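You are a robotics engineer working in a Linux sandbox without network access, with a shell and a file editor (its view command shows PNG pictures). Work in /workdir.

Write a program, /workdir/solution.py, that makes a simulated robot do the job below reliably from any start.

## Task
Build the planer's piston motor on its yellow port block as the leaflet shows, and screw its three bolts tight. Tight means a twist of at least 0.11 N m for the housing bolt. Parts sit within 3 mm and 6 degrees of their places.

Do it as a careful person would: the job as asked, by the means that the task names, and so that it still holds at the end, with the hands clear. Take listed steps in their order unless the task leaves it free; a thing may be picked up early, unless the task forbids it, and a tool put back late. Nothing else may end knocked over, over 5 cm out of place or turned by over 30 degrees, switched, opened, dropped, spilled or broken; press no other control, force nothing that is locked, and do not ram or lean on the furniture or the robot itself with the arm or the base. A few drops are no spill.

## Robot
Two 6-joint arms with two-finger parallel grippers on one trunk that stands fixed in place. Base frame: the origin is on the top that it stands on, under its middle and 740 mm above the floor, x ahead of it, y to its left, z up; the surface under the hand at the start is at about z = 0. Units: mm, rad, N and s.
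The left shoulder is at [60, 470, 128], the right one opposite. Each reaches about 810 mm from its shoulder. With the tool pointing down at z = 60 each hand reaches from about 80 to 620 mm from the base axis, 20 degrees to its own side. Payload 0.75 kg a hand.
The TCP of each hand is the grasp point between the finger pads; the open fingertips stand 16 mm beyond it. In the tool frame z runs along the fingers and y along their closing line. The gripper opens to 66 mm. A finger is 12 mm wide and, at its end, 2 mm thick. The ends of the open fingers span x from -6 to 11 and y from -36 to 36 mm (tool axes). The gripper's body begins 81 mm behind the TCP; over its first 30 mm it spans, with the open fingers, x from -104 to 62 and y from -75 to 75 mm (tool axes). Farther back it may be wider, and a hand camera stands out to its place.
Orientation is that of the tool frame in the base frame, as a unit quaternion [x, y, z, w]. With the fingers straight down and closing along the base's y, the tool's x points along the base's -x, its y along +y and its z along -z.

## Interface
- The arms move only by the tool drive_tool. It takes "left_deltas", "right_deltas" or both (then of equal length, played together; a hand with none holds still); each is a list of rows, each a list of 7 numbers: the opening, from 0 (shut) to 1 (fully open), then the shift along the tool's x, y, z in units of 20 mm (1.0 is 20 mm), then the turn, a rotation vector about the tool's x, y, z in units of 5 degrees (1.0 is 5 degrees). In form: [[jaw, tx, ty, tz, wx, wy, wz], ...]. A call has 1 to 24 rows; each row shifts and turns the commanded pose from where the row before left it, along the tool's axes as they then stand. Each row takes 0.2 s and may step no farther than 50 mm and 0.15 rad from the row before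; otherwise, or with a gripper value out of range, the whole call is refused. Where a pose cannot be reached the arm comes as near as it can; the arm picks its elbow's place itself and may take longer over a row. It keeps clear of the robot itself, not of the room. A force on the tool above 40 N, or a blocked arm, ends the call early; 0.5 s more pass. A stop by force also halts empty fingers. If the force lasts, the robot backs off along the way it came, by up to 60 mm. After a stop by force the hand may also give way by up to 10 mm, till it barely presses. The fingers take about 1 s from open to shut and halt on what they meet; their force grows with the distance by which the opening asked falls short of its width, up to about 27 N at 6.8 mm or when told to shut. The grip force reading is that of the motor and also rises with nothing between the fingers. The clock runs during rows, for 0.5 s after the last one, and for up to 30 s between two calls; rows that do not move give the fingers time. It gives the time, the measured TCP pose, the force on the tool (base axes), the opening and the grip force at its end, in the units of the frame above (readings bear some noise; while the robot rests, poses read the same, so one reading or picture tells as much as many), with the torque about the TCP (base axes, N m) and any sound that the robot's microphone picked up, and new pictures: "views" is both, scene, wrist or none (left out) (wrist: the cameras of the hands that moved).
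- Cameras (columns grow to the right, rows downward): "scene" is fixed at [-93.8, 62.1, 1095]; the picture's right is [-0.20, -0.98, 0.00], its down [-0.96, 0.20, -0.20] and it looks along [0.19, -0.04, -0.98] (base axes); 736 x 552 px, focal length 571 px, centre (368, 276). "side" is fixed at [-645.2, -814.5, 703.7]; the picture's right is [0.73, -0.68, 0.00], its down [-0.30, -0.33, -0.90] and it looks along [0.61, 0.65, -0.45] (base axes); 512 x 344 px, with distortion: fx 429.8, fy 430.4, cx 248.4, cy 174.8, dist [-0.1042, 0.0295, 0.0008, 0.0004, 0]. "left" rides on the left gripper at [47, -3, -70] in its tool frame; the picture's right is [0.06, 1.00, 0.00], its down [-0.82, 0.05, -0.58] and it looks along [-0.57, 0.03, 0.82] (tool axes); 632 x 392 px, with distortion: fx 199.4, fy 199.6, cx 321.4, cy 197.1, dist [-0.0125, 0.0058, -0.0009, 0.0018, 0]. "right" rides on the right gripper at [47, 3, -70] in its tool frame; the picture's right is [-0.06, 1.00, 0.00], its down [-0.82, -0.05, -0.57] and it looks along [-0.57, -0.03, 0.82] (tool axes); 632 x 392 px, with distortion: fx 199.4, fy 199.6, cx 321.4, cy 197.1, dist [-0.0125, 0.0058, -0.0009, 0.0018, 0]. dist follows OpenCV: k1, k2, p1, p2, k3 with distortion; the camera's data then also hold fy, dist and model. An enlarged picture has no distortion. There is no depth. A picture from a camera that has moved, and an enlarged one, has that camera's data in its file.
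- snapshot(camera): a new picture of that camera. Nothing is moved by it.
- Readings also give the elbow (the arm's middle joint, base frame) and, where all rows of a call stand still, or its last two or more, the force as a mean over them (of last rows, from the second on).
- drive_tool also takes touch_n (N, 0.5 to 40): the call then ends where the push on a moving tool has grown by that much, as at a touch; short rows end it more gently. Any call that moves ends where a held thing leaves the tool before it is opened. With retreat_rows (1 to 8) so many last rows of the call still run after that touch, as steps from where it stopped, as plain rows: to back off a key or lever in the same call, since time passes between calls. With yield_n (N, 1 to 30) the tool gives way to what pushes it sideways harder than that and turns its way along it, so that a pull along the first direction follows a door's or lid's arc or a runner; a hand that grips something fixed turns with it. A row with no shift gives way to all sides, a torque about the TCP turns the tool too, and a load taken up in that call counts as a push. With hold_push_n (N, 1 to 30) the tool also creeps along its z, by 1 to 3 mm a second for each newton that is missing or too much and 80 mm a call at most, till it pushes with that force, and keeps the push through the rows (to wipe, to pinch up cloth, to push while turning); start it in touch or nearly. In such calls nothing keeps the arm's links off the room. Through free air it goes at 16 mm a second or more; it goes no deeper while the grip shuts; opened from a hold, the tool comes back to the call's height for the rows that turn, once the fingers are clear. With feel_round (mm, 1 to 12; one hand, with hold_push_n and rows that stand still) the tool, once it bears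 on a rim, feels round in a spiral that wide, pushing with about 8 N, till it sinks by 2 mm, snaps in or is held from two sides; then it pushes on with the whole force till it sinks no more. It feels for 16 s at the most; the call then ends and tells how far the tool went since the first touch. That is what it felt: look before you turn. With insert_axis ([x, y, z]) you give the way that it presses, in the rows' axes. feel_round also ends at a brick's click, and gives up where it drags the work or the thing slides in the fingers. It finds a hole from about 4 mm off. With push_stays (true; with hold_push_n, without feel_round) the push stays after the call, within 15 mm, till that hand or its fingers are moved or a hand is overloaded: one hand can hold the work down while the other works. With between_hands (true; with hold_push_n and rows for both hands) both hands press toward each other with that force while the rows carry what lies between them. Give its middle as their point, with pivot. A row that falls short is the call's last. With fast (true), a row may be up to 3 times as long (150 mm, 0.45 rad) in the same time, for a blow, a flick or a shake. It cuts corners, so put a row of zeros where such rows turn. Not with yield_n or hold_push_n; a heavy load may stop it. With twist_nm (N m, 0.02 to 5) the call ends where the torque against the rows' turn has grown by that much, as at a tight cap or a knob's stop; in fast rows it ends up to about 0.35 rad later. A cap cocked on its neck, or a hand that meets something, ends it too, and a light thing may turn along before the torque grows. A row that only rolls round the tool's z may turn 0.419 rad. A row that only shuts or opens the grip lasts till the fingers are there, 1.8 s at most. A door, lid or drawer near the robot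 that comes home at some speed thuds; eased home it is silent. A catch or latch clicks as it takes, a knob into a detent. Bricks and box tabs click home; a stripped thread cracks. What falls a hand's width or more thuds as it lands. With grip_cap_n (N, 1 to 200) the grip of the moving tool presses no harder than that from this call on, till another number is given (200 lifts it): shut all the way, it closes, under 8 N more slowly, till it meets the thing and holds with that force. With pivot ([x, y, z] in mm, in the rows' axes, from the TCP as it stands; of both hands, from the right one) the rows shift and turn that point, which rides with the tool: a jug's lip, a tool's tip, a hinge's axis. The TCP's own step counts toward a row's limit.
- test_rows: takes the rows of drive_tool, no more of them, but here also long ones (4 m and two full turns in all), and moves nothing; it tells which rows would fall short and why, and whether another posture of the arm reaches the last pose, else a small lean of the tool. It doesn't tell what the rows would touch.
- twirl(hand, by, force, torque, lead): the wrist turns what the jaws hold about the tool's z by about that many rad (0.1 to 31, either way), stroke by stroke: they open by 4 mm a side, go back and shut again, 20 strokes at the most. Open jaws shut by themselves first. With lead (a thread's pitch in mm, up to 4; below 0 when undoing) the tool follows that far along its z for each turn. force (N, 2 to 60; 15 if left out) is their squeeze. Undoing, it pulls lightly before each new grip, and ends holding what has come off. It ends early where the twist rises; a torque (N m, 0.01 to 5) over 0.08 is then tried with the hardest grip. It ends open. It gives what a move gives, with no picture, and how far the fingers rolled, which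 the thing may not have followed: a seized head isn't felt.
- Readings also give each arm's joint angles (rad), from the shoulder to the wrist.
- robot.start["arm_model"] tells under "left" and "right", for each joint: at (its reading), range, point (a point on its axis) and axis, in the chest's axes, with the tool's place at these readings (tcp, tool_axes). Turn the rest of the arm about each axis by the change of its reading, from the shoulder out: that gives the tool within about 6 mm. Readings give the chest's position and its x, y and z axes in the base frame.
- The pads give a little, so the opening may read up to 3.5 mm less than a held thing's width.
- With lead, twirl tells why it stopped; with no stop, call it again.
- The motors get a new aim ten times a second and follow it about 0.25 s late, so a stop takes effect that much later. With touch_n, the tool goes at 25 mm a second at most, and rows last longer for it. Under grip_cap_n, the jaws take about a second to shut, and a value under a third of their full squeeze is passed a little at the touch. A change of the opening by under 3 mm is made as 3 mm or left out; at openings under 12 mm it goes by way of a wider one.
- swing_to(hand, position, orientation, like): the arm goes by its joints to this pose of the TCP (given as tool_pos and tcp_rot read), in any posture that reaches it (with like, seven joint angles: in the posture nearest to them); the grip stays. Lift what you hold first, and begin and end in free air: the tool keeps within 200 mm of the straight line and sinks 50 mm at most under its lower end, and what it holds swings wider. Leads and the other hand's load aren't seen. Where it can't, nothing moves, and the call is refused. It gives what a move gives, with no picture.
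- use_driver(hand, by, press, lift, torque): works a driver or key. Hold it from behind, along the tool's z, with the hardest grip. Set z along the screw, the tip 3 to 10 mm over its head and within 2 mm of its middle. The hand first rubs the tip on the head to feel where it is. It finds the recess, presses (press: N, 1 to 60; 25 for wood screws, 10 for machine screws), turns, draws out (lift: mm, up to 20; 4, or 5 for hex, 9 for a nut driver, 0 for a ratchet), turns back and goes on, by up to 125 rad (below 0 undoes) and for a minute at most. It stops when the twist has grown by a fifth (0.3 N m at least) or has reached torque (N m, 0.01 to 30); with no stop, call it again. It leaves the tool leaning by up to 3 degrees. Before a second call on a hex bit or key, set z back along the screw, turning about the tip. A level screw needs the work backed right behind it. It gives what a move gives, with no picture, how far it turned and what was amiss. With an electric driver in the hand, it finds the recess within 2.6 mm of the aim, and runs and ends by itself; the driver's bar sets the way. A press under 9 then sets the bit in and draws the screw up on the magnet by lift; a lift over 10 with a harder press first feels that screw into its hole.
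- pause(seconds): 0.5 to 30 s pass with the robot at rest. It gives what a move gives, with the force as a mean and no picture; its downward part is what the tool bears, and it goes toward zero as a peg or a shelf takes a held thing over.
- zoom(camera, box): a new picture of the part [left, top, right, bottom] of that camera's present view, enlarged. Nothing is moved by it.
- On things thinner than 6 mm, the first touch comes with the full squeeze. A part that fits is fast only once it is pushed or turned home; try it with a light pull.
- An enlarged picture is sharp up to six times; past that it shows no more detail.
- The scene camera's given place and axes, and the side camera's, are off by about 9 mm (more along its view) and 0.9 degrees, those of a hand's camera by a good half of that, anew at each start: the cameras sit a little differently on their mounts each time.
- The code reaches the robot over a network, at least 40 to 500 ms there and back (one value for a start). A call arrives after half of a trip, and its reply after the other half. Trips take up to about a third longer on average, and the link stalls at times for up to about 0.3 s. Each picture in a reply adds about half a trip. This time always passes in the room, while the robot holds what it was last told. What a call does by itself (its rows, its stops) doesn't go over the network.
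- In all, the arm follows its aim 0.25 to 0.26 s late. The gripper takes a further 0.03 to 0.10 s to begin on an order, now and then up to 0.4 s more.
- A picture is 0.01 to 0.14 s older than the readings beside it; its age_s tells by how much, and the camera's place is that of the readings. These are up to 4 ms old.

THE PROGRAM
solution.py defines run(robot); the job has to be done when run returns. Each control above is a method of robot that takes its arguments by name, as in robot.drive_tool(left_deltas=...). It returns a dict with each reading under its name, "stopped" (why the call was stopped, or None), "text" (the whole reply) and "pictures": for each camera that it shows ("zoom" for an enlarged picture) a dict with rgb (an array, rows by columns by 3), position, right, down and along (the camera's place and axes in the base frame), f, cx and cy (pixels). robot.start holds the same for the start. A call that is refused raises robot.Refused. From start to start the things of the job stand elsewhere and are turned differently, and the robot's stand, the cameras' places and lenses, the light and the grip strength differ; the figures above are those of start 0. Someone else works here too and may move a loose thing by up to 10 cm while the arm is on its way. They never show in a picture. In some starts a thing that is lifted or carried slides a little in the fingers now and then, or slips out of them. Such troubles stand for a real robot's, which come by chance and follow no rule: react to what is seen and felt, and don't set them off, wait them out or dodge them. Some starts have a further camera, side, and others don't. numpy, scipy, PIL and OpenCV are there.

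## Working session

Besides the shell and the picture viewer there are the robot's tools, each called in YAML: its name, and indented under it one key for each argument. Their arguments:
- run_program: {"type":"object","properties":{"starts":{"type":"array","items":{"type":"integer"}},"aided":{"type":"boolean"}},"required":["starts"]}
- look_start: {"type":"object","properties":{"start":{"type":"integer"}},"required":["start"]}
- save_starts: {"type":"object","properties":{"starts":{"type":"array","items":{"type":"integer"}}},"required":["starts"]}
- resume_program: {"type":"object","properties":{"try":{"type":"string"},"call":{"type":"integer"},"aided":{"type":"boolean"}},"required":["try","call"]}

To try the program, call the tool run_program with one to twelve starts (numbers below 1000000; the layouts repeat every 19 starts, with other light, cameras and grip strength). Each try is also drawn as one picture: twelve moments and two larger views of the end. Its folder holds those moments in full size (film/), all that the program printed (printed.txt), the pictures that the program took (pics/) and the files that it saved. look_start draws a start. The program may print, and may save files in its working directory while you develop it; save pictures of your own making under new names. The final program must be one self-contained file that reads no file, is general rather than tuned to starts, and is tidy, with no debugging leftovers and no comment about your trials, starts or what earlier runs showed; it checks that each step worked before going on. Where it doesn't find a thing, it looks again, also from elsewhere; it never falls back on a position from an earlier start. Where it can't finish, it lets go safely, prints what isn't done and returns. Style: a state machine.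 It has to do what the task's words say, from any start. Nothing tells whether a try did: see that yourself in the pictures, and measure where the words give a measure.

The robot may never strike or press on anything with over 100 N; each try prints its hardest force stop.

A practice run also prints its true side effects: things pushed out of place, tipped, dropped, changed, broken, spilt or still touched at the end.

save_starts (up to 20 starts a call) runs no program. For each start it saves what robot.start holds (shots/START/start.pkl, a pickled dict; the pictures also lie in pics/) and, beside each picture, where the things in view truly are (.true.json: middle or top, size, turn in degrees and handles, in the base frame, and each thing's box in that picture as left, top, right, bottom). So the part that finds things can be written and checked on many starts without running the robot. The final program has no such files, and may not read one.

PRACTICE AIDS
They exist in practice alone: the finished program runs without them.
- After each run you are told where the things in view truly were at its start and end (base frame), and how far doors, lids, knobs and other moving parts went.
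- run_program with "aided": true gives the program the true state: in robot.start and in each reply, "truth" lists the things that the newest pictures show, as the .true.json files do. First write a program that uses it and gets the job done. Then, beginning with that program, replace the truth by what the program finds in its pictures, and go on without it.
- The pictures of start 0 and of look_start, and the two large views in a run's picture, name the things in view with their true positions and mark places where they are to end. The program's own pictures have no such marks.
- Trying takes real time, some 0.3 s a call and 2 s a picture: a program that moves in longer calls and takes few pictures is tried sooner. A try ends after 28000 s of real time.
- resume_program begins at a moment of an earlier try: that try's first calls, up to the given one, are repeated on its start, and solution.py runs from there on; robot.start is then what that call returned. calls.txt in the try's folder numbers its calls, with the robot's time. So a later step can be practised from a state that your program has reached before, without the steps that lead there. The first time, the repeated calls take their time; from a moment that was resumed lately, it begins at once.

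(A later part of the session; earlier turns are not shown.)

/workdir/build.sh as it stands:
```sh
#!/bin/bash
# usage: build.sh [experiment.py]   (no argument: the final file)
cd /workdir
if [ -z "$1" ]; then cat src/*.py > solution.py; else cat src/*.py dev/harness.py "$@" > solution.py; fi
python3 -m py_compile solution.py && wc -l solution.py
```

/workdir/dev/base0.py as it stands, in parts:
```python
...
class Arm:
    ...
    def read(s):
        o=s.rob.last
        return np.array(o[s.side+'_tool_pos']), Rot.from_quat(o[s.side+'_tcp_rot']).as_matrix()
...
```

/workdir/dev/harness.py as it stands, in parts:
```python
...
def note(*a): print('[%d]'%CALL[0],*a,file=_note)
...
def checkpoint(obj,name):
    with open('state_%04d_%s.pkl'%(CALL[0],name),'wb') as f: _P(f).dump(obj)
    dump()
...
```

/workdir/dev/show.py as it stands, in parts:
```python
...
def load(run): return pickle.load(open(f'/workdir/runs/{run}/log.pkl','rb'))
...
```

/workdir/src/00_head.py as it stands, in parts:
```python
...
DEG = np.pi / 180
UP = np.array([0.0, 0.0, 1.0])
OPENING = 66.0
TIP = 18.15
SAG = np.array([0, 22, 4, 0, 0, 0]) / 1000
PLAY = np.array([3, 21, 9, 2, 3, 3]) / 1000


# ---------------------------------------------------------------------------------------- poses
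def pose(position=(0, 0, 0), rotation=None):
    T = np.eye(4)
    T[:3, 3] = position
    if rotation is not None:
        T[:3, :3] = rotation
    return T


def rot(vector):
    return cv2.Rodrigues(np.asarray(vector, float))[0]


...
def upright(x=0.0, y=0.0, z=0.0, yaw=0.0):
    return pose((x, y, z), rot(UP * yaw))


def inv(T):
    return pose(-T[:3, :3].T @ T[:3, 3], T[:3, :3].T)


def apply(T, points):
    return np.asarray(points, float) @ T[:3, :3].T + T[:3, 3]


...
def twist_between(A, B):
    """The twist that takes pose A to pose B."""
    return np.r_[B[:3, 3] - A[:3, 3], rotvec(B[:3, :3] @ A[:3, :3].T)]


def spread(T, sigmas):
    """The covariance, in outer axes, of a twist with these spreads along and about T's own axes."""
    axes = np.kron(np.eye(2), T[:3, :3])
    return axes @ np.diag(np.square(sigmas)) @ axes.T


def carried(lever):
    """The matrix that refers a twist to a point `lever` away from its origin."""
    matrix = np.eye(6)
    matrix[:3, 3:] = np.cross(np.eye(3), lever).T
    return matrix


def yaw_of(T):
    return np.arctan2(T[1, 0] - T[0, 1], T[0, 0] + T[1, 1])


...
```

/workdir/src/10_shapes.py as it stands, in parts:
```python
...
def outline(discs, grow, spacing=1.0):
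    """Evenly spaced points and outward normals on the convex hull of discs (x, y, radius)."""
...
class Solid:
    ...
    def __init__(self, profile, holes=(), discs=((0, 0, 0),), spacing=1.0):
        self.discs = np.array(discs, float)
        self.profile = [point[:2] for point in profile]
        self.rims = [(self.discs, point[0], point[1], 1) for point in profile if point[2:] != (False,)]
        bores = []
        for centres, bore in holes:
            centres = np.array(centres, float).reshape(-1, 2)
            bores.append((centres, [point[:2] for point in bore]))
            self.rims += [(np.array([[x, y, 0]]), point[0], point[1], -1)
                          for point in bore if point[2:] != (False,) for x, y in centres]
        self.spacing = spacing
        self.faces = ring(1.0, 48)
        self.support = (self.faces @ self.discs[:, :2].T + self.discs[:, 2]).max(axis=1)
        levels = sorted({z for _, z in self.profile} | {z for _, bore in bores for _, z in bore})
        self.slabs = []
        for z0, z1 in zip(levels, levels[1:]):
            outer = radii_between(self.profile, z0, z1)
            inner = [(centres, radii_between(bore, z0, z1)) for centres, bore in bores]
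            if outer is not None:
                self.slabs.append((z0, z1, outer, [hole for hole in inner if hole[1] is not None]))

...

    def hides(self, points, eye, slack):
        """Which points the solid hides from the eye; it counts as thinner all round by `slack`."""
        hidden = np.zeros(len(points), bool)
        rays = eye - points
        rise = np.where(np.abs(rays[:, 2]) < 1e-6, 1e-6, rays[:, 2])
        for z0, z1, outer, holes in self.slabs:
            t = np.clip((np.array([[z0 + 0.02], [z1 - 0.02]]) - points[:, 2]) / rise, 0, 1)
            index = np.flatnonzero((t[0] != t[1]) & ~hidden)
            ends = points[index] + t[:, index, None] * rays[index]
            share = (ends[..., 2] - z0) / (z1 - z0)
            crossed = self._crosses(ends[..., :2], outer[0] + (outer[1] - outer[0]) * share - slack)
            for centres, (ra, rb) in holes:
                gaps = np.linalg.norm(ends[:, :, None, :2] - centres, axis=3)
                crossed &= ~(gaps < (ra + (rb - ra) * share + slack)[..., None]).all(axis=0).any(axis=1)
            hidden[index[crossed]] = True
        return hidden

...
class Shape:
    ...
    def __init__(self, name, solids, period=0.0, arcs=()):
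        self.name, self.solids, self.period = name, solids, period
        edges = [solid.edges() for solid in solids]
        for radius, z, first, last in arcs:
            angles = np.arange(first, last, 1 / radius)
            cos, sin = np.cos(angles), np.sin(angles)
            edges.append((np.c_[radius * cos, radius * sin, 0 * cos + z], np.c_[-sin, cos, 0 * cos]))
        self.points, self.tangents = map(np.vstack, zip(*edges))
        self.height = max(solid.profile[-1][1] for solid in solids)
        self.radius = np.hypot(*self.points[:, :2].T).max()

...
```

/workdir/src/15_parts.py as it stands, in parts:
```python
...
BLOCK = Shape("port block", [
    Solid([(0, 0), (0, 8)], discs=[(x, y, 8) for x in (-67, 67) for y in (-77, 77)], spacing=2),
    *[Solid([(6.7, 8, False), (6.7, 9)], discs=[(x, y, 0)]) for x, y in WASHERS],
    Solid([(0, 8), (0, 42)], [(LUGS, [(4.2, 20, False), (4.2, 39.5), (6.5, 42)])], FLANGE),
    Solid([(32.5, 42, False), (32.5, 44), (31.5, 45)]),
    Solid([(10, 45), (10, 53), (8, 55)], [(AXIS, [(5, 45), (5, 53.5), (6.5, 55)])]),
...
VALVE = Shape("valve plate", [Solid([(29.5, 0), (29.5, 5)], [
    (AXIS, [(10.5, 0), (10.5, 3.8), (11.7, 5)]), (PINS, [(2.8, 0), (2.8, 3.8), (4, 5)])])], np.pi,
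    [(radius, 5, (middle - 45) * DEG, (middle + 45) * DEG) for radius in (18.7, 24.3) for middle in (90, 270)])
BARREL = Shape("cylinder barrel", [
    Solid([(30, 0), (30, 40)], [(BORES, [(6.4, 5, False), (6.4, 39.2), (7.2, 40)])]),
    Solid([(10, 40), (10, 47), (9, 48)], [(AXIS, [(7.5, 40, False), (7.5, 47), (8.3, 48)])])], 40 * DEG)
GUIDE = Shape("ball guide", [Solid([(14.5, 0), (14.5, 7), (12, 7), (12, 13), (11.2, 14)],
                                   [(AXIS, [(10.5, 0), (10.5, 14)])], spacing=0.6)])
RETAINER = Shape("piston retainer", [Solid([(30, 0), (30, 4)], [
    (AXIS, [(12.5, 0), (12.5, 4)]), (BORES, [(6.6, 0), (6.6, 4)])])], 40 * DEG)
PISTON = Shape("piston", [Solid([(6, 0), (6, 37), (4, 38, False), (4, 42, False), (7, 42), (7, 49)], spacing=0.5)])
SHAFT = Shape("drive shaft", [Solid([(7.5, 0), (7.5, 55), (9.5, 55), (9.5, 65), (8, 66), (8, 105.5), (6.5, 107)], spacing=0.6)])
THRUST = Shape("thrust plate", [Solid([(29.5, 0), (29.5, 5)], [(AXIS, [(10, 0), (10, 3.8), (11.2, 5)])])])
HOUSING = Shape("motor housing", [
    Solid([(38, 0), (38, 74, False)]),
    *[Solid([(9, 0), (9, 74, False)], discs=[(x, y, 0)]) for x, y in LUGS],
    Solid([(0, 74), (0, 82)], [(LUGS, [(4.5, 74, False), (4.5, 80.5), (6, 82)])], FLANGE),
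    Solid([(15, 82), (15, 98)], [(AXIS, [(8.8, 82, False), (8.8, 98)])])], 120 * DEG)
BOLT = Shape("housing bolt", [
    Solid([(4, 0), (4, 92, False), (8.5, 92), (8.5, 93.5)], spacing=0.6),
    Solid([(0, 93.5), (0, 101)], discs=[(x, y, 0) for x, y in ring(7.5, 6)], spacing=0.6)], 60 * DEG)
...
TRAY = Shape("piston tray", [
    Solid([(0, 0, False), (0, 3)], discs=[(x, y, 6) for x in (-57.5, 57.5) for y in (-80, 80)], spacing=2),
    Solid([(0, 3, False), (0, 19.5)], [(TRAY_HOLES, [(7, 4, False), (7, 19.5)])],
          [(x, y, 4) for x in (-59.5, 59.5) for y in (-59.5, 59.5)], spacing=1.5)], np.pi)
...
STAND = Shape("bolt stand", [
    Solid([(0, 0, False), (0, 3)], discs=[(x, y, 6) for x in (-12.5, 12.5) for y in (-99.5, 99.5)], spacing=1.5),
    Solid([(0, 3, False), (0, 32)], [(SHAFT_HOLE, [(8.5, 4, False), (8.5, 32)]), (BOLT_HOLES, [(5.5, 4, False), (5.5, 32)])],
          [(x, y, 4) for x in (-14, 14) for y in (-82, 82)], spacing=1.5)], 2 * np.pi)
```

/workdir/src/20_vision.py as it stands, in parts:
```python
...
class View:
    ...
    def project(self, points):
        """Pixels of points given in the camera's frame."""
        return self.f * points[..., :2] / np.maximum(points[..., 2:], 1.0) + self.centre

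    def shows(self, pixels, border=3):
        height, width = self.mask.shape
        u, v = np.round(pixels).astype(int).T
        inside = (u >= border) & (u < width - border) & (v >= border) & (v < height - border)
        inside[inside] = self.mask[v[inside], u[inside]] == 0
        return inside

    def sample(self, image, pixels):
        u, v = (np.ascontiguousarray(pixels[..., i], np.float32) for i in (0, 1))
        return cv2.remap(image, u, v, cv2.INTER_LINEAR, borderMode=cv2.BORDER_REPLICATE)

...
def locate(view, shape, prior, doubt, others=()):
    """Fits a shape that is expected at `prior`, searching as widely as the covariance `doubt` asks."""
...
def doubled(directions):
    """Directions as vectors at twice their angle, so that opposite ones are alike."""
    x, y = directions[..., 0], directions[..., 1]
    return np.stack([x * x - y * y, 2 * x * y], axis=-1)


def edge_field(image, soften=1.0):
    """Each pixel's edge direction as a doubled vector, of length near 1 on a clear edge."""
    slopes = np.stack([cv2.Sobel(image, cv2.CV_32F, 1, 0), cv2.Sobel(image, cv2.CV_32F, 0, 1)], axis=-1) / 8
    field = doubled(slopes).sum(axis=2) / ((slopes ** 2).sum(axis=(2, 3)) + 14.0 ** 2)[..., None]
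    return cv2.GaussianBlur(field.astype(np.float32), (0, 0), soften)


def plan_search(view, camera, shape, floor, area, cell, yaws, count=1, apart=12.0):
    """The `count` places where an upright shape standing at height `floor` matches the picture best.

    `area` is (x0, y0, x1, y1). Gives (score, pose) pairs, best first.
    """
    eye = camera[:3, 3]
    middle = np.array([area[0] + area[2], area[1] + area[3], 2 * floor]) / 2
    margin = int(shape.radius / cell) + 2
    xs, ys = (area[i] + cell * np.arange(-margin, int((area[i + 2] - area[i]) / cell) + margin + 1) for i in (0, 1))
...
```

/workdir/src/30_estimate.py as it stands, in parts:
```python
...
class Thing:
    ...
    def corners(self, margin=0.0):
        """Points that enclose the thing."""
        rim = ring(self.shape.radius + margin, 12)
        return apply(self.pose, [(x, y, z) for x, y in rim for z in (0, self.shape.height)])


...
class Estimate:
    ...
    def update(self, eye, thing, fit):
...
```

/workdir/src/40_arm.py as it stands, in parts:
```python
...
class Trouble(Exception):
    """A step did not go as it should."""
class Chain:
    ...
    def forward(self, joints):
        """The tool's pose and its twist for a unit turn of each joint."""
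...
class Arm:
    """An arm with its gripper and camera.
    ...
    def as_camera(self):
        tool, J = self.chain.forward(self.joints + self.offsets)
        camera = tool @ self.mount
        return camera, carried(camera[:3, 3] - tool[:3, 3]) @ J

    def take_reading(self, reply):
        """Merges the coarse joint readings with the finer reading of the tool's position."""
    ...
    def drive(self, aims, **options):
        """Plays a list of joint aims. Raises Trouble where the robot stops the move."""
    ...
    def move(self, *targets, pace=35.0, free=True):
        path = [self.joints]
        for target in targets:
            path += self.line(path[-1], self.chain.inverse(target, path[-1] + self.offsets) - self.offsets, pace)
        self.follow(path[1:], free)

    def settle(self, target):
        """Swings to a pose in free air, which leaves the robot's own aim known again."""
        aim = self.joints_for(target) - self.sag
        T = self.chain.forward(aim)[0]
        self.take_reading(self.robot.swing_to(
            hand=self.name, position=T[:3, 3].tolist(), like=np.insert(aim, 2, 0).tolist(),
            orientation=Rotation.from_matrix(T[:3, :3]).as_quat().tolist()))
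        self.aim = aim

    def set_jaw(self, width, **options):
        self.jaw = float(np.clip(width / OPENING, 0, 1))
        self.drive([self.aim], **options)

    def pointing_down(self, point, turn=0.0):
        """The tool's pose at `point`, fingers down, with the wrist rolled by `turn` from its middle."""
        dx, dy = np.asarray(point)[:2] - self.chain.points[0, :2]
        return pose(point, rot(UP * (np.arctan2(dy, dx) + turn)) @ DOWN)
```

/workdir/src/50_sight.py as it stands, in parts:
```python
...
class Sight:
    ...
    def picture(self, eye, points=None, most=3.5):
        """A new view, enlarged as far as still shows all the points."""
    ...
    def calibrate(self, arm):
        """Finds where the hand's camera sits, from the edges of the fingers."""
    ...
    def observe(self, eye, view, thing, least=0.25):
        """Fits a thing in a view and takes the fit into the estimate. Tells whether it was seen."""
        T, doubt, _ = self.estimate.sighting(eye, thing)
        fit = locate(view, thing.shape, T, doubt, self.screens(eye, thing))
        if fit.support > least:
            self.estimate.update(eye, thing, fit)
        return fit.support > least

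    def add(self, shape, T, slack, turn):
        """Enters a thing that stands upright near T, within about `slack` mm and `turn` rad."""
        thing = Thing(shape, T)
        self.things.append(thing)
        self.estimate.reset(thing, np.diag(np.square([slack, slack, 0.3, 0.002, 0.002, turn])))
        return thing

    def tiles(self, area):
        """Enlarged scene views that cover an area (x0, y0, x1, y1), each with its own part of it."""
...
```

```bash
cd /workdir; python3 - <<'EOF'
p='src/20_vision.py'
s=open(p).read()
a=s.index('def plan_search')
s=s[:a]+'''def plan_search(view, camera, shape, floor, area, count):
    """The `count` places where an upright shape standing at height `floor` matches the picture best.

    `area` is (x0, y0, x1, y1). Gives (score, pose) pairs, best first.
    """
    cell = np.clip(shape.radius / 28, 1.0, 2.5)
    sight = camera[:3, 3] - np.array([area[0] + area[2], area[1] + area[3], 2 * floor]) / 2
    margin = int(shape.radius / cell) + 2
    xs, ys = (area[i] + cell * np.arange(-margin, int((area[i + 2] - area[i]) / cell) + margin + 1) for i in (0, 1))
    grid = np.stack(np.meshgrid(xs, ys), axis=-1)
    heights, shown = shape.points[:, 2], ~shape.hides(shape.points, sight, 0.12)
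    levels = [z for z in np.unique(heights) if shown[heights == z].mean() > 0.6]
    image = cv2.GaussianBlur(view.image, (0, 0), max(0.3, 0.4 * cell * view.f / np.linalg.norm(sight)))
    fields = {}
    for z in levels:
        pixels = view.project(apply(inv(camera), np.dstack([grid, np.full(grid.shape[:2], floor + z)])))
        seen = view.shows(pixels.reshape(-1, 2)).reshape(grid.shape[:2])
        fields[z] = edge_field(view.sample(image, pixels)) * seen[..., None]
    best, best_yaw = np.full((len(ys) - 2 * margin, len(xs) - 2 * margin), -1.0), 0.0
    for yaw in np.arange(0, shape.period + 1e-6, 2 * cell / shape.radius):
        R, score = rot(UP * yaw), 0
        for z in levels:
            template = np.zeros((2 * margin + 1, 2 * margin + 1, 2), np.float32)
            u, v = np.round(shape.points[heights == z] @ R[:2].T / cell).astype(int).T + margin
            np.add.at(template, (v, u), -doubled(shape.tangents[heights == z] @ R.T))
            score = score + cv2.matchTemplate(fields[z], template, cv2.TM_CCORR) / np.isin(heights, levels).sum()
        best_yaw = np.where(score > best, yaw, best_yaw)
        best = np.maximum(best, score)
    places = []
    for _ in range(count):
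        v, u = np.unravel_index(best.argmax(), best.shape)
        places.append((best[v, u], upright(xs[u + margin], ys[v + margin], floor, best_yaw[v, u])))
        cv2.circle(best, (int(u), int(v)), int(20 / cell), -1.0, -1)
    return places
'''
open(p,'w').write(s)
p='src/10_shapes.py'
s=open(p).read()
s=s.replace('''    def hides(self, points, eye, slack):
        """Which points the solid''','''    def gaps(self, points):
        """How far points lie outside the solid's widest outline."""
        return (points[:, :2] @ self.faces.T - self.support).max(axis=1) - max(radius for radius, _ in self.profile)

    def hides(self, points, eye, slack):
        """Which points the solid''')
s=s.replace('''        self.spacing = spacing
''','''        self.spacing, self.top = spacing, self.profile[-1][1]
''').replace("max(solid.profile[-1][1] for solid in solids)","max(solid.top for solid in solids)")
open(p,'w').write(s)
p='src/15_parts.py'
s=open(p).read()
s+='''RAIL_TOP = 13.0
DISCS = {BARREL: 40, RETAINER: 4, VALVE: 5, THRUST: 5}
'''
open(p,'w').write(s)
p='src/40_arm.py'
s=open(p).read()
s=s.replace('''    def settle(self, target):''','''    def trim(self, target, point, slack):
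        """Takes out a small error with as few joints as will do, since the large ones stick most.

        `slack` is what may remain: the shifts of `point` (in the tool frame), then the tool's turns.
        """
        tool, J = self.chain.forward(self.joints + self.offsets)
        scale = carried(tool[:3, :3] @ point) / np.array(slack)[:, None]
        error, J = scale @ twist_between(tool, target), scale @ J
        if np.abs(error).max() < 1:
            return True
        for joints in ([3, 4, 5], [0, 3, 4, 5], [2, 3, 4, 5], [1, 3, 4, 5], [0, 2, 3, 4, 5], list(range(6))):
            step = np.zeros(6)
            step[joints] = np.linalg.lstsq(J[:, joints], error, rcond=None)[0]
            if np.abs(error - J @ step).max() < 0.7:
                break
        self.follow([self.joints + step * (np.abs(J * step).max(axis=0) > 0.3)])
        return False

    def steer(self, target, point, slack):
        return any(self.trim(target, point, slack) for _ in range(7))

    def push(self, force):
        """Presses with a force (base axes) on what the tool touches."""
        J = self.chain.forward(self.joints + self.offsets)[1]
        give = J[:3].T @ force / STIFFNESS
        self.drive([self.joints - self.sag + give + np.clip(give / 0.004, -1, 1) * self.play] * 3)

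    def relax(self):
        self.drive([self.joints - self.sag])

    def settle(self, target):''')
open(p,'w').write(s)
p='src/00_head.py'
s=open(p).read()
s=s.replace('''3, 3]) / 1000
''','''3, 3]) / 1000
STIFFNESS = np.array([100, 100, 150, 30, 30, 10]) * 1000.0
''')
s=s.replace('''def inv(T):''','''def raised(T, height):
    return pose(UP * height) @ T


def inv(T):''')
open(p,'w').write(s)
EOF
cat >> src/50_sight.py <<'EOF'

    def forget(self, thing):
        if thing in self.things:
            self.things.remove(thing)

    def kind_of_disc(self, view, shape, T):
        """Which of the four parts with the same round outline a view shows at T."""
        supports = {}
        for rival, face in DISCS.items():
            place = T @ upright(z=DISCS[shape] - face)
            supports[rival] = locate(view, rival, place, spread(place, [0.7, 0.7, 3, 0.01, 0.01, 2])).support
        return next(rival for rival in DISCS if supports[rival] > 0.85 * max(supports.values()))

    def search(self, eye, tiles, shape, floors, least):
        """Searches views, each in its own area, for a thing that is not yet known."""
        camera = eye.as_camera()[0]
        places = [(score, T, view) for view, area in tiles for floor in floors
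                  for score, T in plan_search(view, camera, shape, floor, area, 4) if not self.occupied(T, shape)]
        fits = []
        for _, T, view in sorted(places, key=lambda place: -place[0])[:4]:
            seen = inv(camera) @ T
            fits.append((locate(view, shape, seen, spread(seen, [2, 2, 10, 0.015, 0.015, 0.03])), T, view))
        for fit, T, view in sorted(fits, key=lambda entry: -entry[0].support):
            if fit.support > least and (shape not in DISCS or self.kind_of_disc(view, shape, fit.T) is shape):
                thing = self.add(shape, T, 40, 0.1)
                self.estimate.update(eye, thing, fit)
                return thing
        return None

    def occupied(self, T, shape):
        """Whether a known thing stands where this one would."""
        return any(solid.gaps(apply(inv(thing.pose), [T[:3, 3]]))[0] < 0.3 * min(shape.radius, 30)
                   for thing in self.things for solid in thing.shape.solids if solid.top > 3.5)

    def look(self, arm, *things, focus=None, margin=10.0):
        """One picture from a hand: checks its load and places the things. Tells which were seen."""
        focus = list(focus or things[-1:])
        if arm.load:
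            arm.load.pose = arm.tool() @ arm.grip
            focus.append(arm.load)
        view = self.picture(arm, np.vstack([thing.corners(margin) for thing in focus]))
        if arm.load:
            self.check_grip(arm, view)
        seen = [self.observe(arm, view, thing) for thing in things]
        if arm.load:
            arm.load.pose = arm.tool() @ arm.grip
        return seen

    def check_grip(self, arm, view):
        """Measures how the load sits in the fingers."""
        T = inv(arm.mount) @ arm.grip
        axes = np.kron(np.eye(2), arm.mount[:3, :3].T)
        lever = carried(arm.grip[:3, 3] - [0, 0, TIP - 4])
        doubt = axes @ lever @ np.diag(np.square([1.0, 0.5, 1.0, 0.008, 0.02, 0.03])) @ lever.T @ axes.T
        fit = locate(view, arm.load.shape, T, doubt)
        if fit.support < 0.25:
            raise Trouble("the %s is not seen in the fingers" % arm.load.shape.name)
        arm.grip = arm.mount @ fit.T
        arm.load.pose = arm.tool() @ arm.grip
EOF
cat > src/60_hands.py <<'EOF'


# ------------------------------------------------------------------------------------- handling

GRIPS = {VALVE: (0.0, 59), BARREL: (24.0, 60), GUIDE: (7.8, 24), RETAINER: (-0.3, 60), PISTON: (41.0, 14),
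         SHAFT: (90.0, 16), THRUST: (0.0, 59), HOUSING: (83.5, 30), BOLT: (94.5, 13)}
PAD = 1.5


def hand_points(width):
    """Points on the outside of a gripper and its camera, in the tool frame."""
    fingers = [(x, sign * (width / 2 + 2 + 0.55 * back), TIP - back)
               for back in (0, 15, 30, 45, 60) for x in (-3 - 0.35 * back, 8 + 0.2 * back) for sign in (-1, 1)]
    body = [(x, y, -81) for x in np.linspace(-104, 62, 6) for y in np.linspace(-75, 75, 6)]
    camera = [(x, y, -55) for x in (35, 70) for y in (-25, 0, 25)]
    return np.array(fingers + body + camera)


class Hands(Sight):
    """Fetches things and sets them in their places."""

    def obstacles(self, points, *but):
        """For each solid in the room, how far the points lie beside it, and the height of its top."""
        return [(solid.gaps(apply(inv(thing.pose), points)), thing.pose[2, 3] + solid.top)
                for thing in self.things if thing not in but for solid in thing.shape.solids]

    def clearance(self, tool, width, *but):
        points = apply(tool, hand_points(width))
        return min(np.maximum(gaps, points[:, 2] - top).min() for gaps, top in self.obstacles(points, *but))

    def travel(self, arm, target):
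        """Carries the tool over everything on its way, and down to the target."""
        here = arm.tool()
        hang, reach = TIP, 45
        if arm.load:
            hang, reach = max(TIP, arm.grip[2, 3]), max(45, arm.load.shape.radius)
        level = 0
        for gaps, top in self.obstacles(np.linspace(here[:3, 3], target[:3, 3], 20), arm.load):
            if gaps.min() < 150:
                level = max(level, top + 22 + (hang if gaps.min() < reach + 25 else -55))
        arm.move(*[raised(T, level - T[2, 3]) for T in (here, target) if T[2, 3] < level], target)

    def park(self, arm):
        x, y, _ = arm.chain.points[0]
        self.travel(arm, arm.pointing_down((x + 290, y, 240)))

    def grasp_pose(self, arm, thing, turn):
        height = GRIPS[thing.shape][0]
        tool = arm.pointing_down(apply(thing.pose, UP * (height + TIP)), turn)
        return tool @ pose((-PAD, 0, 0))

    def grasp(self, arm, thing, turns=np.arange(-90, 91, 15) * DEG):
        """Takes hold of a thing that stands upright, and lifts it."""
        height, width = GRIPS[thing.shape]
        opening = min(OPENING, width + 12)
        turn = max(turns, key=lambda turn: min(self.clearance(self.grasp_pose(arm, thing, turn), opening, thing), 15)
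                   - 3 * abs(turn))
        depth = thing.shape.height - height
        arm.jaw = opening / OPENING
        self.travel(arm, raised(self.grasp_pose(arm, thing, turn), depth + 45))
        for above, margin in ((45, 35), (8, 12)):
            if above < 45:
                arm.move(raised(self.grasp_pose(arm, thing, turn), depth + above), pace=15)
            if not self.look(arm, thing, margin=margin)[0]:
                raise Trouble("the %s is not at its place" % thing.shape.name)
        tips = np.array([0, 0, TIP])
        arm.steer(raised(self.grasp_pose(arm, thing, turn), depth + 4), tips, [0.6, 0.6, 2, 0.01, 0.01, 0.02])
        arm.move(raised(self.grasp_pose(arm, thing, turn), 1.0), pace=8)
        self.look(arm, thing)
        arm.steer(self.grasp_pose(arm, thing, turn), tips, [0.5, 0.5, 0.5, 0.008, 0.008, 0.02])
        arm.set_jaw(0)
        if abs(arm.width - width + 1.5) > 3.5:
            raise Trouble("the fingers missed the %s" % thing.shape.name)
        arm.load, arm.grip = thing, inv(arm.tool()) @ thing.pose
        arm.grip[1, 3] = 0
        self.look(arm, focus=[thing])
EOF
cat > dev/e5.py <<'EOF'
_follow=Arm.follow
def follow(self,path,free=True):
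    q0=self.joints; _follow(self,path,free); J=self.chain.forward(self.joints)[1]; e=self.joints-path[-1]
    note('  mv',self.name[0],'n',len(path),'dq',np.round(1000*(path[-1]-q0)).astype(int),'miss',np.round(1000*e,1),'mm',np.round(J[:3]@e,1),'sag',np.round(1000*self.sag).astype(int),'play',np.round(1000*self.play).astype(int),'' if free else 'contact')
Arm.follow=follow
def setup(rob):
    S=Hands(rob)
    for arm in (S.left,S.right):
        arm.settle(raised(arm.tool(),15)); S.park(arm)
    area=(0,-400,450,400); wide=[(S.picture(S.scene,[(x,y,0) for x in (-20,470) for y in (-430,430)]),area)]; tiles=S.tiles(area)
    S.by={}
    for sh,fl in ((BLOCK,0),(TRAY,0),(STAND,0),(HOUSING,0),(BARREL,0),(VALVE,13),(RETAINER,13),(THRUST,13),(GUIDE,0)):
        S.by[sh.name]=t=S.search(S.scene,wide if sh.radius>70 else tiles,sh,[fl],0.3 if sh.radius>70 else 0.42); note('found',sh.name,t and (t.pose[:3,3],yaw_of(t.pose)/DEG))
    B=S.by[BLOCK.name]
    for arm in (S.right,S.left):
        S.travel(arm,arm.pointing_down(B.pose[:3,3]+UP*200)); note('calib',S.calibrate(arm))
        S.look(arm,B,margin=50); note('offsets',1000*arm.offsets,B.pose[:3,3])
        arm.move(arm.pointing_down(B.pose[:3,3]+UP*140,0.6)); S.look(arm,B); note('offsets',1000*arm.offsets,B.pose[:3,3])
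        arm.move(arm.pointing_down(B.pose[:3,3]+UP*140,-0.6)); S.look(arm,B); note('offsets',1000*arm.offsets,B.pose[:3,3])
        if arm is S.right:
            for n in (TRAY,STAND):
                t=S.by[n.name]
                for turn in (0,1):
                    arm.move(raised(arm.tool(),190-arm.tool()[2,3]),arm.pointing_down(t.pose[:3,3]+UP*190,turn)); S.look(arm,t,margin=25); note('offsets',1000*arm.offsets,t.pose[:3,3])
            S.park(arm)
    return S
def dev_main(rob):
    S=setup(rob); checkpoint(S,'setup'); arm=S.left; B=S.by[BLOCK.name]
    # touch the base plate with the finger tips
    arm.jaw=0.3; P=apply(B.pose,(55,50,8+TIP)); T=arm.pointing_down(P,0)
    S.travel(arm,raised(T,15)); S.look(arm,B); arm.move(raised(T,4),pace=5); S.look(arm,B)
    for F in (1,2,4,6,8,12,16,8,4,0):
        arm.push(-UP*F); o=rob.pause(seconds=1); arm.take_reading(o)
        note('push',F,'tipz-8',arm.tool()[2,3]-TIP-8,arm.tool()[:2,3],'aim-q',1000*(arm.aim-arm.joints),o['left_force'],o['left_ft_torque'])
        if F in (4,16): S.look(arm,B); note('  seen tipz-8',arm.tool()[2,3]-TIP-8)
    arm.move(raised(T,60))
    for sh in (VALVE,):
        t=S.by[sh.name]; S.grasp(arm,t); note('grasped',arm.width,arm.grip[:3,3]); arm.move(raised(arm.tool(),30),pace=10); S.look(arm,focus=[t]); note('lifted',arm.width,arm.grip[:3,3])
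    checkpoint(S,'valve')
EOF
./build.sh dev/e5.py
```

```text
1083 solution.py
```

run_program:
  starts: [0,1]

```text
start 0: the program ran to its end; ended at 130 s after 53 calls; force stops 1, the hardest at 42 N; side effects: none; picture: runs/007_start0/film.png
truly, at the start (base frame, mm): valve plate middle [75.0, 145.0, 16.0], turned -70.0 degrees; cylinder barrel middle [175.0, 179.0, 24.0], turned -86.0 degrees; ball guide middle [295.0, 129.0, 7.0], turned -108.0 degrees; piston retainer middle [75.0, 235.0, 15.0], turned -90.0 degrees; motor piston middle [59.0, -169.0, 29.0], turned -90.0 degrees; motor piston middle [59.0, -215.0, 29.0], turned -90.0 degrees; motor piston middle [59.0, -261.0, 29.0], turned -90.0 degrees; motor piston middle [105.0, -169.0, 29.0], turned -90.0 degrees; motor piston middle [105.0, -215.0, 29.0], turned -90.0 degrees; motor piston middle [105.0, -261.0, 29.0], turned -90.0 degrees; motor piston middle [151.0, -169.0, 29.0], turned -90.0 degrees; motor piston middle [151.0, -215.0, 29.0], turned -90.0 degrees; motor piston middle [151.0, -261.0, 29.0], turned -90.0 degrees; drive shaft middle [250.0, -166.0, 58.0], turned -90.0 degrees; thrust plate middle [75.0, 325.0, 16.0], turned -90.0 degrees; motor housing middle [210.0, 320.0, 49.0], turned -80.0 degrees
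truly, at the end (base frame, mm): valve plate middle [75.0, 145.0, 16.0], turned -70.0 degrees; cylinder barrel middle [175.0, 179.0, 24.0], turned -86.0 degrees; ball guide middle [295.0, 129.0, 7.0], turned -108.0 degrees; piston retainer middle [75.0, 235.0, 15.0], turned -90.0 degrees; motor piston middle [59.0, -169.0, 29.0], turned -90.0 degrees; motor piston middle [59.0, -215.0, 29.0], turned -90.0 degrees; motor piston middle [59.0, -261.0, 29.0], turned -90.0 degrees; motor piston middle [105.0, -169.0, 29.0], turned -90.0 degrees; motor piston middle [105.0, -215.0, 29.0], turned -90.0 degrees; motor piston middle [105.0, -261.0, 29.0], turned -90.0 degrees; motor piston middle [151.0, -169.0, 29.0], turned -90.0 degrees; motor piston middle [151.0, -215.0, 29.0], turned -90.0 degrees; motor piston middle [151.0, -261.0, 29.0], turned -90.0 degrees; drive shaft middle [250.0, -166.0, 58.0], turned -90.0 degrees; thrust plate middle [75.0, 325.0, 16.0], turned -90.0 degrees; motor housing middle [210.0, 320.0, 49.0], turned -80.0 degrees
Traceback (most recent call last):
  File "solution.py", line 1042, in run
    try: dev_main(rob)
         ~~~~~~~~^^^^^
  File "solution.py", line 1077, in dev_main
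    arm.push(-UP*F); o=rob.pause(seconds=1); arm.take_reading(o)
    ~~~~~~~~^^^^^^^
  File "solution.py", line 750, in push
    self.drive([self.joints - self.sag + give + np.clip(give / 0.004, -1, 1) * self.play] * 3)
    ~~~~~~~~~~^^^^^^^^^^^^^^^^^^^^^^^^^^^^^^^^^^^^^^^^^^^^^^^^^^^^^^^^^^^^^^^^^^^^^^^^^^^^^^^^
  File "solution.py", line 687, in drive
    raise Trouble(reply["stopped"])
<run_path>.Trouble: stopped in row 3 (left hand): the force on the tool passed its limit at 42 N (the readings are from after the stop); the commanded pose is now the measured one
calls 53 wall 125 cpu 47

start 1: the program ran to its end; ended at 119 s after 53 calls; force stops 1, the hardest at 43 N; side effects: none; picture: runs/007_start1/film.png
truly, at the start (base frame, mm): valve plate middle [75.0, 145.0, 16.0], turned -70.0 degrees; cylinder barrel middle [180.0, 167.0, 24.0], turned -102.0 degrees; ball guide middle [262.0, 170.0, 7.0], turned -65.0 degrees; piston retainer middle [75.0, 235.0, 15.0], turned -90.0 degrees; motor piston middle [59.0, -169.0, 29.0], turned -90.0 degrees; motor piston middle [59.0, -215.0, 29.0], turned -90.0 degrees; motor piston middle [59.0, -261.0, 29.0], turned -90.0 degrees; motor piston middle [105.0, -169.0, 29.0], turned -90.0 degrees; motor piston middle [105.0, -215.0, 29.0], turned -90.0 degrees; motor piston middle [105.0, -261.0, 29.0], turned -90.0 degrees; motor piston middle [151.0, -169.0, 29.0], turned -90.0 degrees; motor piston middle [151.0, -215.0, 29.0], turned -90.0 degrees; motor piston middle [151.0, -261.0, 29.0], turned -90.0 degrees; drive shaft middle [250.0, -166.0, 58.0], turned -90.0 degrees; thrust plate middle [75.0, 325.0, 16.0], turned -90.0 degrees; motor housing middle [226.0, 285.0, 49.0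], turned -89.0 degrees
truly, at the end (base frame, mm): valve plate middle [75.0, 145.0, 16.0], turned -70.0 degrees; cylinder barrel middle [180.0, 167.0, 24.0], turned -102.0 degrees; ball guide middle [262.0, 170.0, 7.0], turned -65.0 degrees; piston retainer middle [75.0, 235.0, 15.0], turned -90.0 degrees; motor piston middle [59.0, -169.0, 29.0], turned -90.0 degrees; motor piston middle [59.0, -215.0, 29.0], turned -90.0 degrees; motor piston middle [59.0, -261.0, 29.0], turned -90.0 degrees; motor piston middle [105.0, -169.0, 29.0], turned -90.0 degrees; motor piston middle [105.0, -215.0, 29.0], turned -90.0 degrees; motor piston middle [105.0, -261.0, 29.0], turned -90.0 degrees; motor piston middle [151.0, -169.0, 29.0], turned -90.0 degrees; motor piston middle [151.0, -215.0, 29.0], turned -90.0 degrees; motor piston middle [151.0, -261.0, 29.0], turned -90.0 degrees; drive shaft middle [250.0, -166.0, 58.0], turned -90.0 degrees; thrust plate middle [75.0, 325.0, 16.0], turned -90.0 degrees; motor housing middle [226.0, 285.0, 49.0], turned -89.0 degrees
Traceback (most recent call last):
  File "solution.py", line 1042, in run
    try: dev_main(rob)
         ~~~~~~~~^^^^^
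  File "solution.py", line 1077, in dev_main
    arm.push(-UP*F); o=rob.pause(seconds=1); arm.take_reading(o)
    ~~~~~~~~^^^^^^^
  File "solution.py", line 750, in push
    self.drive([self.joints - self.sag + give + np.clip(give / 0.004, -1, 1) * self.play] * 3)
    ~~~~~~~~~~^^^^^^^^^^^^^^^^^^^^^^^^^^^^^^^^^^^^^^^^^^^^^^^^^^^^^^^^^^^^^^^^^^^^^^^^^^^^^^^^
  File "solution.py", line 687, in drive
    raise Trouble(reply["stopped"])
<run_path>.Trouble: stopped in row 3 (left hand): the force on the tool passed its limit at 43 N (the readings are from after the stop); the commanded pose is now the measured one
calls 53 wall 119 cpu 47
```

```bash
cd /workdir; grep -v -n "fit .* f1[0-9][0-9][0-9]" runs/007_start0/notes.txt | cut -d: -f2- | cut -c1-210 | head -80; grep -E "push|seen|offsets" runs/007_start1/notes.txt | cut -c1-200
```

```text
[2]   mv l n 2 dq [   2 -159   81    0   59    2] miss [  1.5 -11.9   9.7  -0.4 -10.7   3.8] mm [-1.1 -0.3  0.5] sag [ 1 13 11  0 -8  3] play [ 3 18  7  2  6  2] 
[4]   mv r n 7 dq [-627  -22  473    2 -445 -624] miss [ 5.7  0.8  3.6  0.5 -1.3  5.8] mm [-0.4  1.8 -1.3] sag [ 4 23  7  0 -1  4] play [ 4 21  8  2  3  4] 
[11]    fit port block       f 889 sup 0.64 n 1827 d [-5.78  2.45 20.01] [ 0.14 -0.31 -0.21] chi 3.7 cpu 0.82
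[11]    fit port block       f 889 sup 0.25 n 1891 d [  5.59   1.69 -17.22] [-1.41 -0.28  0.5 ] chi 3.8 cpu 0.79
[11]    fit port block       f 889 sup 0.15 n 1907 d [ 0.09 -2.09  6.06] [ 0.58  0.   -0.23] chi 1.4 cpu 0.88
[11]    fit port block       f 889 sup 0.16 n 1911 d [  5.14   4.23 -12.43] [ 0.9   1.62 -1.24] chi 4.2 cpu 0.89
[11] found port block (array([221.43,  -0.6 ,   0.01]), np.float64(-0.20578445076412402))
[11]    fit piston tray      f 889 sup 0.57 n  823 d [  2.45  -1.97 -12.85] [ 1.03 -1.08 -0.08] chi 2.7 cpu 0.44
[11]    fit piston tray      f 889 sup 0.30 n  823 d [  2.49  -1.12 -11.94] [ 0.72 -1.13  0.09] chi 2.4 cpu 0.44
[11] found piston tray (array([ 100.81, -230.57,   -0.03]), np.float64(-0.014518975070916637))
[11]    fit bolt stand       f 889 sup 0.67 n  578 d [-2.55  1.56  4.11] [-0.09  1.52 -0.03] chi 2.4 cpu 0.42
[11]    fit bolt stand       f 889 sup 0.22 n  580 d [0.58 0.26 0.89] [-0.1   0.39 -0.49] chi 0.6 cpu 0.42
[11] found bolt stand (array([ 266.31, -251.27,    0.02]), np.float64(-0.0961900382576145))
[11] found motor housing (array([209.06, 310.3 ,  -0.01]), np.float64(9.561796277709028))
[11] found cylinder barrel (array([181.96, 170.98,   0.01]), np.float64(3.675469513380569))
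[11] found valve plate (array([ 81.35, 138.01,  12.95]), np.float64(20.252810985576506))
[11] found piston retainer (array([ 81.92, 228.8 ,  13.01]), np.float64(-0.15756316711941262))
[11] found thrust plate (array([ 82.58, 320.15,  12.95]), np.float64(-0.005037300913275643))
[11] found ball guide (array([303.87, 122.05,  -0.02]), np.float64(0.0023504907764981906))
[12]   mv r n 14 dq [1236  702 -794   -1   89   -6] miss [-4.4 -6.9 12.2 -2.8 -1.7 -6.2] mm [ 1.8 -3.  -0.3] sag [ 1 17 16 -2 -2  0] play [ 6 23 11  1  3  3] 
[13] calib True
[14]    fit port block       f 336 sup 0.59 n 1706 d [ 2.25 -1.67 -5.39] [-2.33 -1.72  0.27] chi 1.8 cpu 1.78
[14] offsets [-23.38 -15.93   8.22  41.55 -20.69 -17.1 ] [217.65  -1.12   0.07]
[15]   mv r n 6 dq [  33   46  141  -39 -163 -577] miss [ 1.7  7.6 -7.5 -0.   5.9  2.6] mm [-0.6  0.8 -1.5] sag [ 2 23 10 -2  2  2] play [ 5 21 13  1  5  4] 
[16]    fit port block       f 321 sup 0.57 n 1606 d [ 0.66 -0.44  0.28] [-0.14 -0.06 -0.12] chi 0.7 cpu 0.63
[16] offsets [-22.84 -17.32  11.26  43.21 -24.16 -18.6 ] [217.6   -1.05   0.06]
[17]   mv r n 11 dq [  -2   -6    4   -1   -2 1199] miss [-3.8  1.7  4.3 -0.9 -7.   2.4] mm [ 2.1 -0.2 -2.1] sag [-1 24 13 -2 -3  3] play [ 4 21 12  1  3  3] 
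[18]    fit port block       f 320 sup 0.56 n 1623 d [ 0.71 -0.05  0.08] [0.28 0.33 0.04] chi 1.3 cpu 0.59
[18] offsets [-16.89 -14.49   7.    36.43 -20.28 -11.53] [217.62  -0.99   0.06]
[19]   mv r n 12 dq [ 122 -825  883    7  -59 -609] miss [  5.7 -13.3 -12.1   2.2   6.1   1.3] mm [-1.7  1.1  7. ] sag [ 4 14  4  0  2  4] play [ 3 18 15  1  2  3] 
[20]    fit piston tray      f 396 sup 0.55 n  741 d [-0.77  0.54 -8.67] [-1.05 -0.17 -0.04] chi 2.6 cpu 0.31
[20] offsets [-10.03 -27.85  -9.31  42.21  -7.31  -1.42] [ 107.22 -211.95   -0.06]
[21]   mv r n 11 dq [    7    40    17    -9   -21 -1011] miss [-0.8  0.4 -2.   0.7 -4.2 -4.9] mm [0.3 1.3 0.4] sag [ 3 15  3  0 -1  1] play [ 3 18 14  1  3  2] 
[22]    fit piston tray      f 388 sup 0.54 n  739 d [ 0.   -0.33  0.08] [-0.19  0.08 -0.02] chi 0.5 cpu 0.23
[22] offsets [ -9.51 -31.76  -5.84  41.56 -10.22  -1.2 ] [ 107.35 -212.15   -0.06]
[24]   mv r n 11 dq [-507  143 -134    1    2 1004] miss [ 0.7  3.4 -2.  -1.6  1.8  1.7] mm [ 0.3  0.2 -0.4] sag [ 4 17  1 -1  0  2] play [ 3 17 14  2  2  2] 
[25]    fit bolt stand       f 373 sup 0.64 n  562 d [0.58 4.85 6.67] [ 1.05 -0.86  0.11] chi 1.9 cpu 0.27
[25] offsets [-10.76 -12.64  -3.74  41.36  -8.28   1.03] [ 251.89 -233.36    0.05]
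[26]   mv r n 11 dq [    8   -22     0     1    -4 -1004] miss [-1.1 -5.2  9.2  2.6  3.6  4.6] mm [-2.2 -2.5 -1.1] sag [ 3 13  8  1  3  5] play [ 3 15 12  1  3  3] 
[27]    fit bolt stand       f 371 sup 0.64 n  417 d [-1.06 -0.55  0.55] [-0.14  0.01  0.04] chi 0.6 cpu 0.28
[27] offsets [-13.7  -11.2   -3.64  42.57 -11.83  -1.15] [ 251.89 -233.25    0.05]
[28]   mv r n 10 dq [-886  -54 -118   -3  168  997] miss [-6.4 -0.  -2.6 -1.2 -3.1 -7.3] mm [ 1.1 -2.1  0.8] sag [-2 13  6  0  0  0] play [ 2 16 11  1  4  5] 
[29]   mv l n 14 dq [1251  728 -821    0  106   -4] miss [-2.8  9.9 -0.3 -2.   5.  -6.2] mm [ 1.6  0.8 -4.8] sag [-1 20 11 -2 -4 -3] play [ 3 16  7  3  4  2] 
[30] calib True
[31]    fit port block       f 340 sup 0.59 n 1701 d [ 4.4  -7.47 -1.16] [ 0.41 -2.46  1.18] chi 2.2 cpu 1.67
[31] offsets [-30.26 -19.6   28.62  42.38  -1.85 -45.52] [213.84   2.17   0.1 ]
[32]   mv l n 6 dq [  33   11  170  -40 -203  652] miss [ 2.7 -5.4 -0.9 -0.1  6.3  1.4] mm [-1.6  0.7  3. ] sag [ 1 16 10 -2  0 -1] play [ 3 17  7  3  6  2] 
[33]    fit port block       f 331 sup 0.55 n 1603 d [0.73 1.62 0.23] [0.16 0.09 0.08] chi 0.8 cpu 0.58
[33] offsets [-27.93 -17.59  25.86  41.92  -4.1  -44.91] [214.11   2.02   0.1 ]
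[34]   mv l n 11 dq [   -5     4     2     0    -3 -1202] miss [-1.6  9.7  0.2  2.4 -0.6  0.8] mm [ 0.3 -0.  -4.9] sag [ 0 24 11  0  0 -1] play [ 2 14  7  3  6  2] 
[35]    fit port block       f 326 sup 0.54 n 1575 d [-1.9  -1.69 -0.17] [-0.28  0.04 -0.05] chi 0.8 cpu 0.49
[35] offsets [-31.14 -15.86  22.67  39.65   1.6  -47.01] [214.13   2.     0.1 ]
[36]   mv l n 8 dq [-141   -9  341    0 -346  601] miss [  0.4 -12.5  -1.1  -0.3  -1.    2.8] mm [ 0.5 -1.5  6.3] sag [ 0 14 10  0 -1  2] play [ 2 18  7  3  6  2] 
[37]    fit port block       f 235 sup 0.44 n  644 d [-0.24  2.53 -0.01] [-0.06  0.02  0.18] chi 1.8 cpu 0.30
[38]   mv l n 4 dq [ -6  21  28   1 -34 -10] miss [-1.3  6.9 -2.5  2.  -2.8 -1.9] mm [ 0.5 -0.5 -2.6] sag [-1 20  8  1 -3  0] play [ 2 16  8  3  5  2] 
[39]    fit port block       f 213 sup 0.46 n  456 d [ 0.02 -0.12  0.3 ] [ 0.07  0.08 -0.03] chi 1.2 cpu 0.10
[41] push 1 tipz-8 0.3616757024574113 [270.16  51.21] aim-q [ 0.31 -0.66 -2.88 -1.4   2.87  0.1 ] [-0.1, 0.3, 8.6] [0.0, 0.08, -0.01]
[43] push 2 tipz-8 0.3596522991466955 [270.07  51.2 ] aim-q [ 0.71  5.74  2.53 -1.26  2.67 -0.9 ] [0.9, -2.5, 10.6] [-0.08, 0.08, -0.01]
[45] push 4 tipz-8 0.37655991918484943 [270.07  51.23] aim-q [ 0.9  17.38  3.02 -1.22  7.97  0.1 ] [2.7, -2.2, 12.2] [-0.24, 0.07, 0.02]
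[46]    fit port block       f 212 sup 0.46 n  440 d [-0.36 -0.05  0.1 ] [ 0.02  0.12 -0.02] chi 1.2 cpu 0.11
[46]   seen tipz-8 0.3627992961246278
[48] push 6 tipz-8 0.338885545494243 [270.47  51.26] aim-q [ 0.88 24.81  9.85 -1.2   4.29  0.1 ] [2.0, -3.6, 22.4] [0.08, 0.32, 0.01]
[50] push 8 tipz-8 0.33281234801373927 [270.41  51.29] aim-q [ 0.53 34.22 13.45 -0.56  3.88 -1.9 ] [2.9, -6.3, 24.5] [-0.01, 0.34, 0.05]
[52] push 12 tipz-8 0.34665861991252456 [270.24  51.27] aim-q [ 0.58 53.75 19.3  -1.29  5.93  0.1 ] [3.8, -5.8, 36.8] [0.02, 0.49, 0.01]
[53] drive_tool STOPPED stopped in row 3 (left hand): the force on the tool passed its limit at 42 N (the readings are from after the stop); the commanded pose is now the measured one | time: 129.9 left_tool_po
[53] Traceback (most recent call last):
  File "solution.py", line 1042, in run
    try: dev_main(rob)
         ~~~~~~~~^^^^^
  File "solution.py", line 1077, in dev_main
    arm.push(-UP*F); o=rob.pause(seconds=1); arm.take_reading(o)
    ~~~~~~~~^^^^^^^
  File "solution.py", line 750, in push
    self.drive([self.joints - self.sag + give + np.clip(give / 0.004, -1, 1) * self.play] * 3)
    ~~~~~~~~~~^^^^^^^^^^^^^^^^^^^^^^^^^^^^^^^^^^^^^^^^^^^^^^^^^^^^^^^^^^^^^^^^^^^^^^^^^^^^^^^^
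  File "solution.py", line 687, in drive
    raise Trouble(reply["stopped"])
<run_path>.Trouble: stopped in row 3 (left hand): the force on the tool passed its limit at 42 N (the readings are from after the stop); the commanded pose is now the measured one

[14] offsets [-22.87 -11.49  16.56  22.88  21.86  -6.23] [209.97  -3.31   0.02]
[16] offsets [-22.7  -10.31  14.34  22.11  22.55  -6.04] [210.04  -3.2    0.02]
[18] offsets [-16.44 -11.22  15.62  15.71  21.8   -0.62] [210.13  -3.26   0.02]
[20] offsets [-12.05 -21.3   -0.79  20.42  34.2    8.55] [ 100.53 -213.46   -0.06]
[22] offsets [-12.12 -27.     2.47  16.79  31.85   8.41] [ 100.88 -213.71   -0.06]
[25] offsets [-11.31 -12.75   4.42  19.47  32.07  11.55] [ 244.87 -235.93    0.05]
[27] offsets [-11.14  -8.56   7.81  16.31  25.18  12.2 ] [ 245.03 -236.02    0.05]
[31] offsets [ -9.2  -11.75  21.25  31.45   2.37 -62.52] [206.6   -0.28   0.05]
[33] offsets [ -7.97 -10.53  18.79  29.42   2.84 -61.1 ] [206.74  -0.36   0.05]
[35] offsets [-11.6  -12.74  22.5   32.39   2.81 -64.62] [206.68  -0.34   0.05]
[41] push 1 tipz-8 -0.06410893043217669 [260.41  50.13] aim-q [ 1.17 -5.02 -1.86 -1.    0.93  1.4 ] [-0.3, 3.1, 5.9] [-0.06, -0.02, 0.02]
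[43] push 2 tipz-8 -0.09332907342436414 [260.33  50.09] aim-q [ 0.88  4.35  4.17 -0.12 -0.36  1.4 ] [-1.3, 1.2, 7.0] [-0.14, -0.1, -0.03]
[45] push 4 tipz-8 -0.09332907342436414 [260.33  50.09] aim-q [ 1.05 14.77  6.6  -0.07  1.81  1.4 ] [-0.9, 0.4, 14.8] [-0.07, -0.12, -0.02]
[46]   seen tipz-8 0.0945462661553691
[48] push 6 tipz-8 0.09521053725470807 [260.46  49.96] aim-q [ 0.66 24.   10.32  0.78  1.79  1.4 ] [1.3, -2.6, 20.7] [0.0, 0.12, 0.03]
[50] push 8 tipz-8 0.11921440780833592 [260.34  49.98] aim-q [ 0.73 34.6  11.73  0.24  3.75  1.4 ] [0.9, -2.7, 26.6] [0.04, 0.23, 0.04]
[52] push 12 tipz-8 0.11723023210297612 [260.24  49.98] aim-q [ 0.89 52.06 20.75 -0.04  1.1   1.4 ] [1.7, -3.6, 31.7] [-0.14, 0.3, -0.01]
    arm.push(-UP*F); o=rob.pause(seconds=1); arm.take_reading(o)
  File "solution.py", line 750, in push
```

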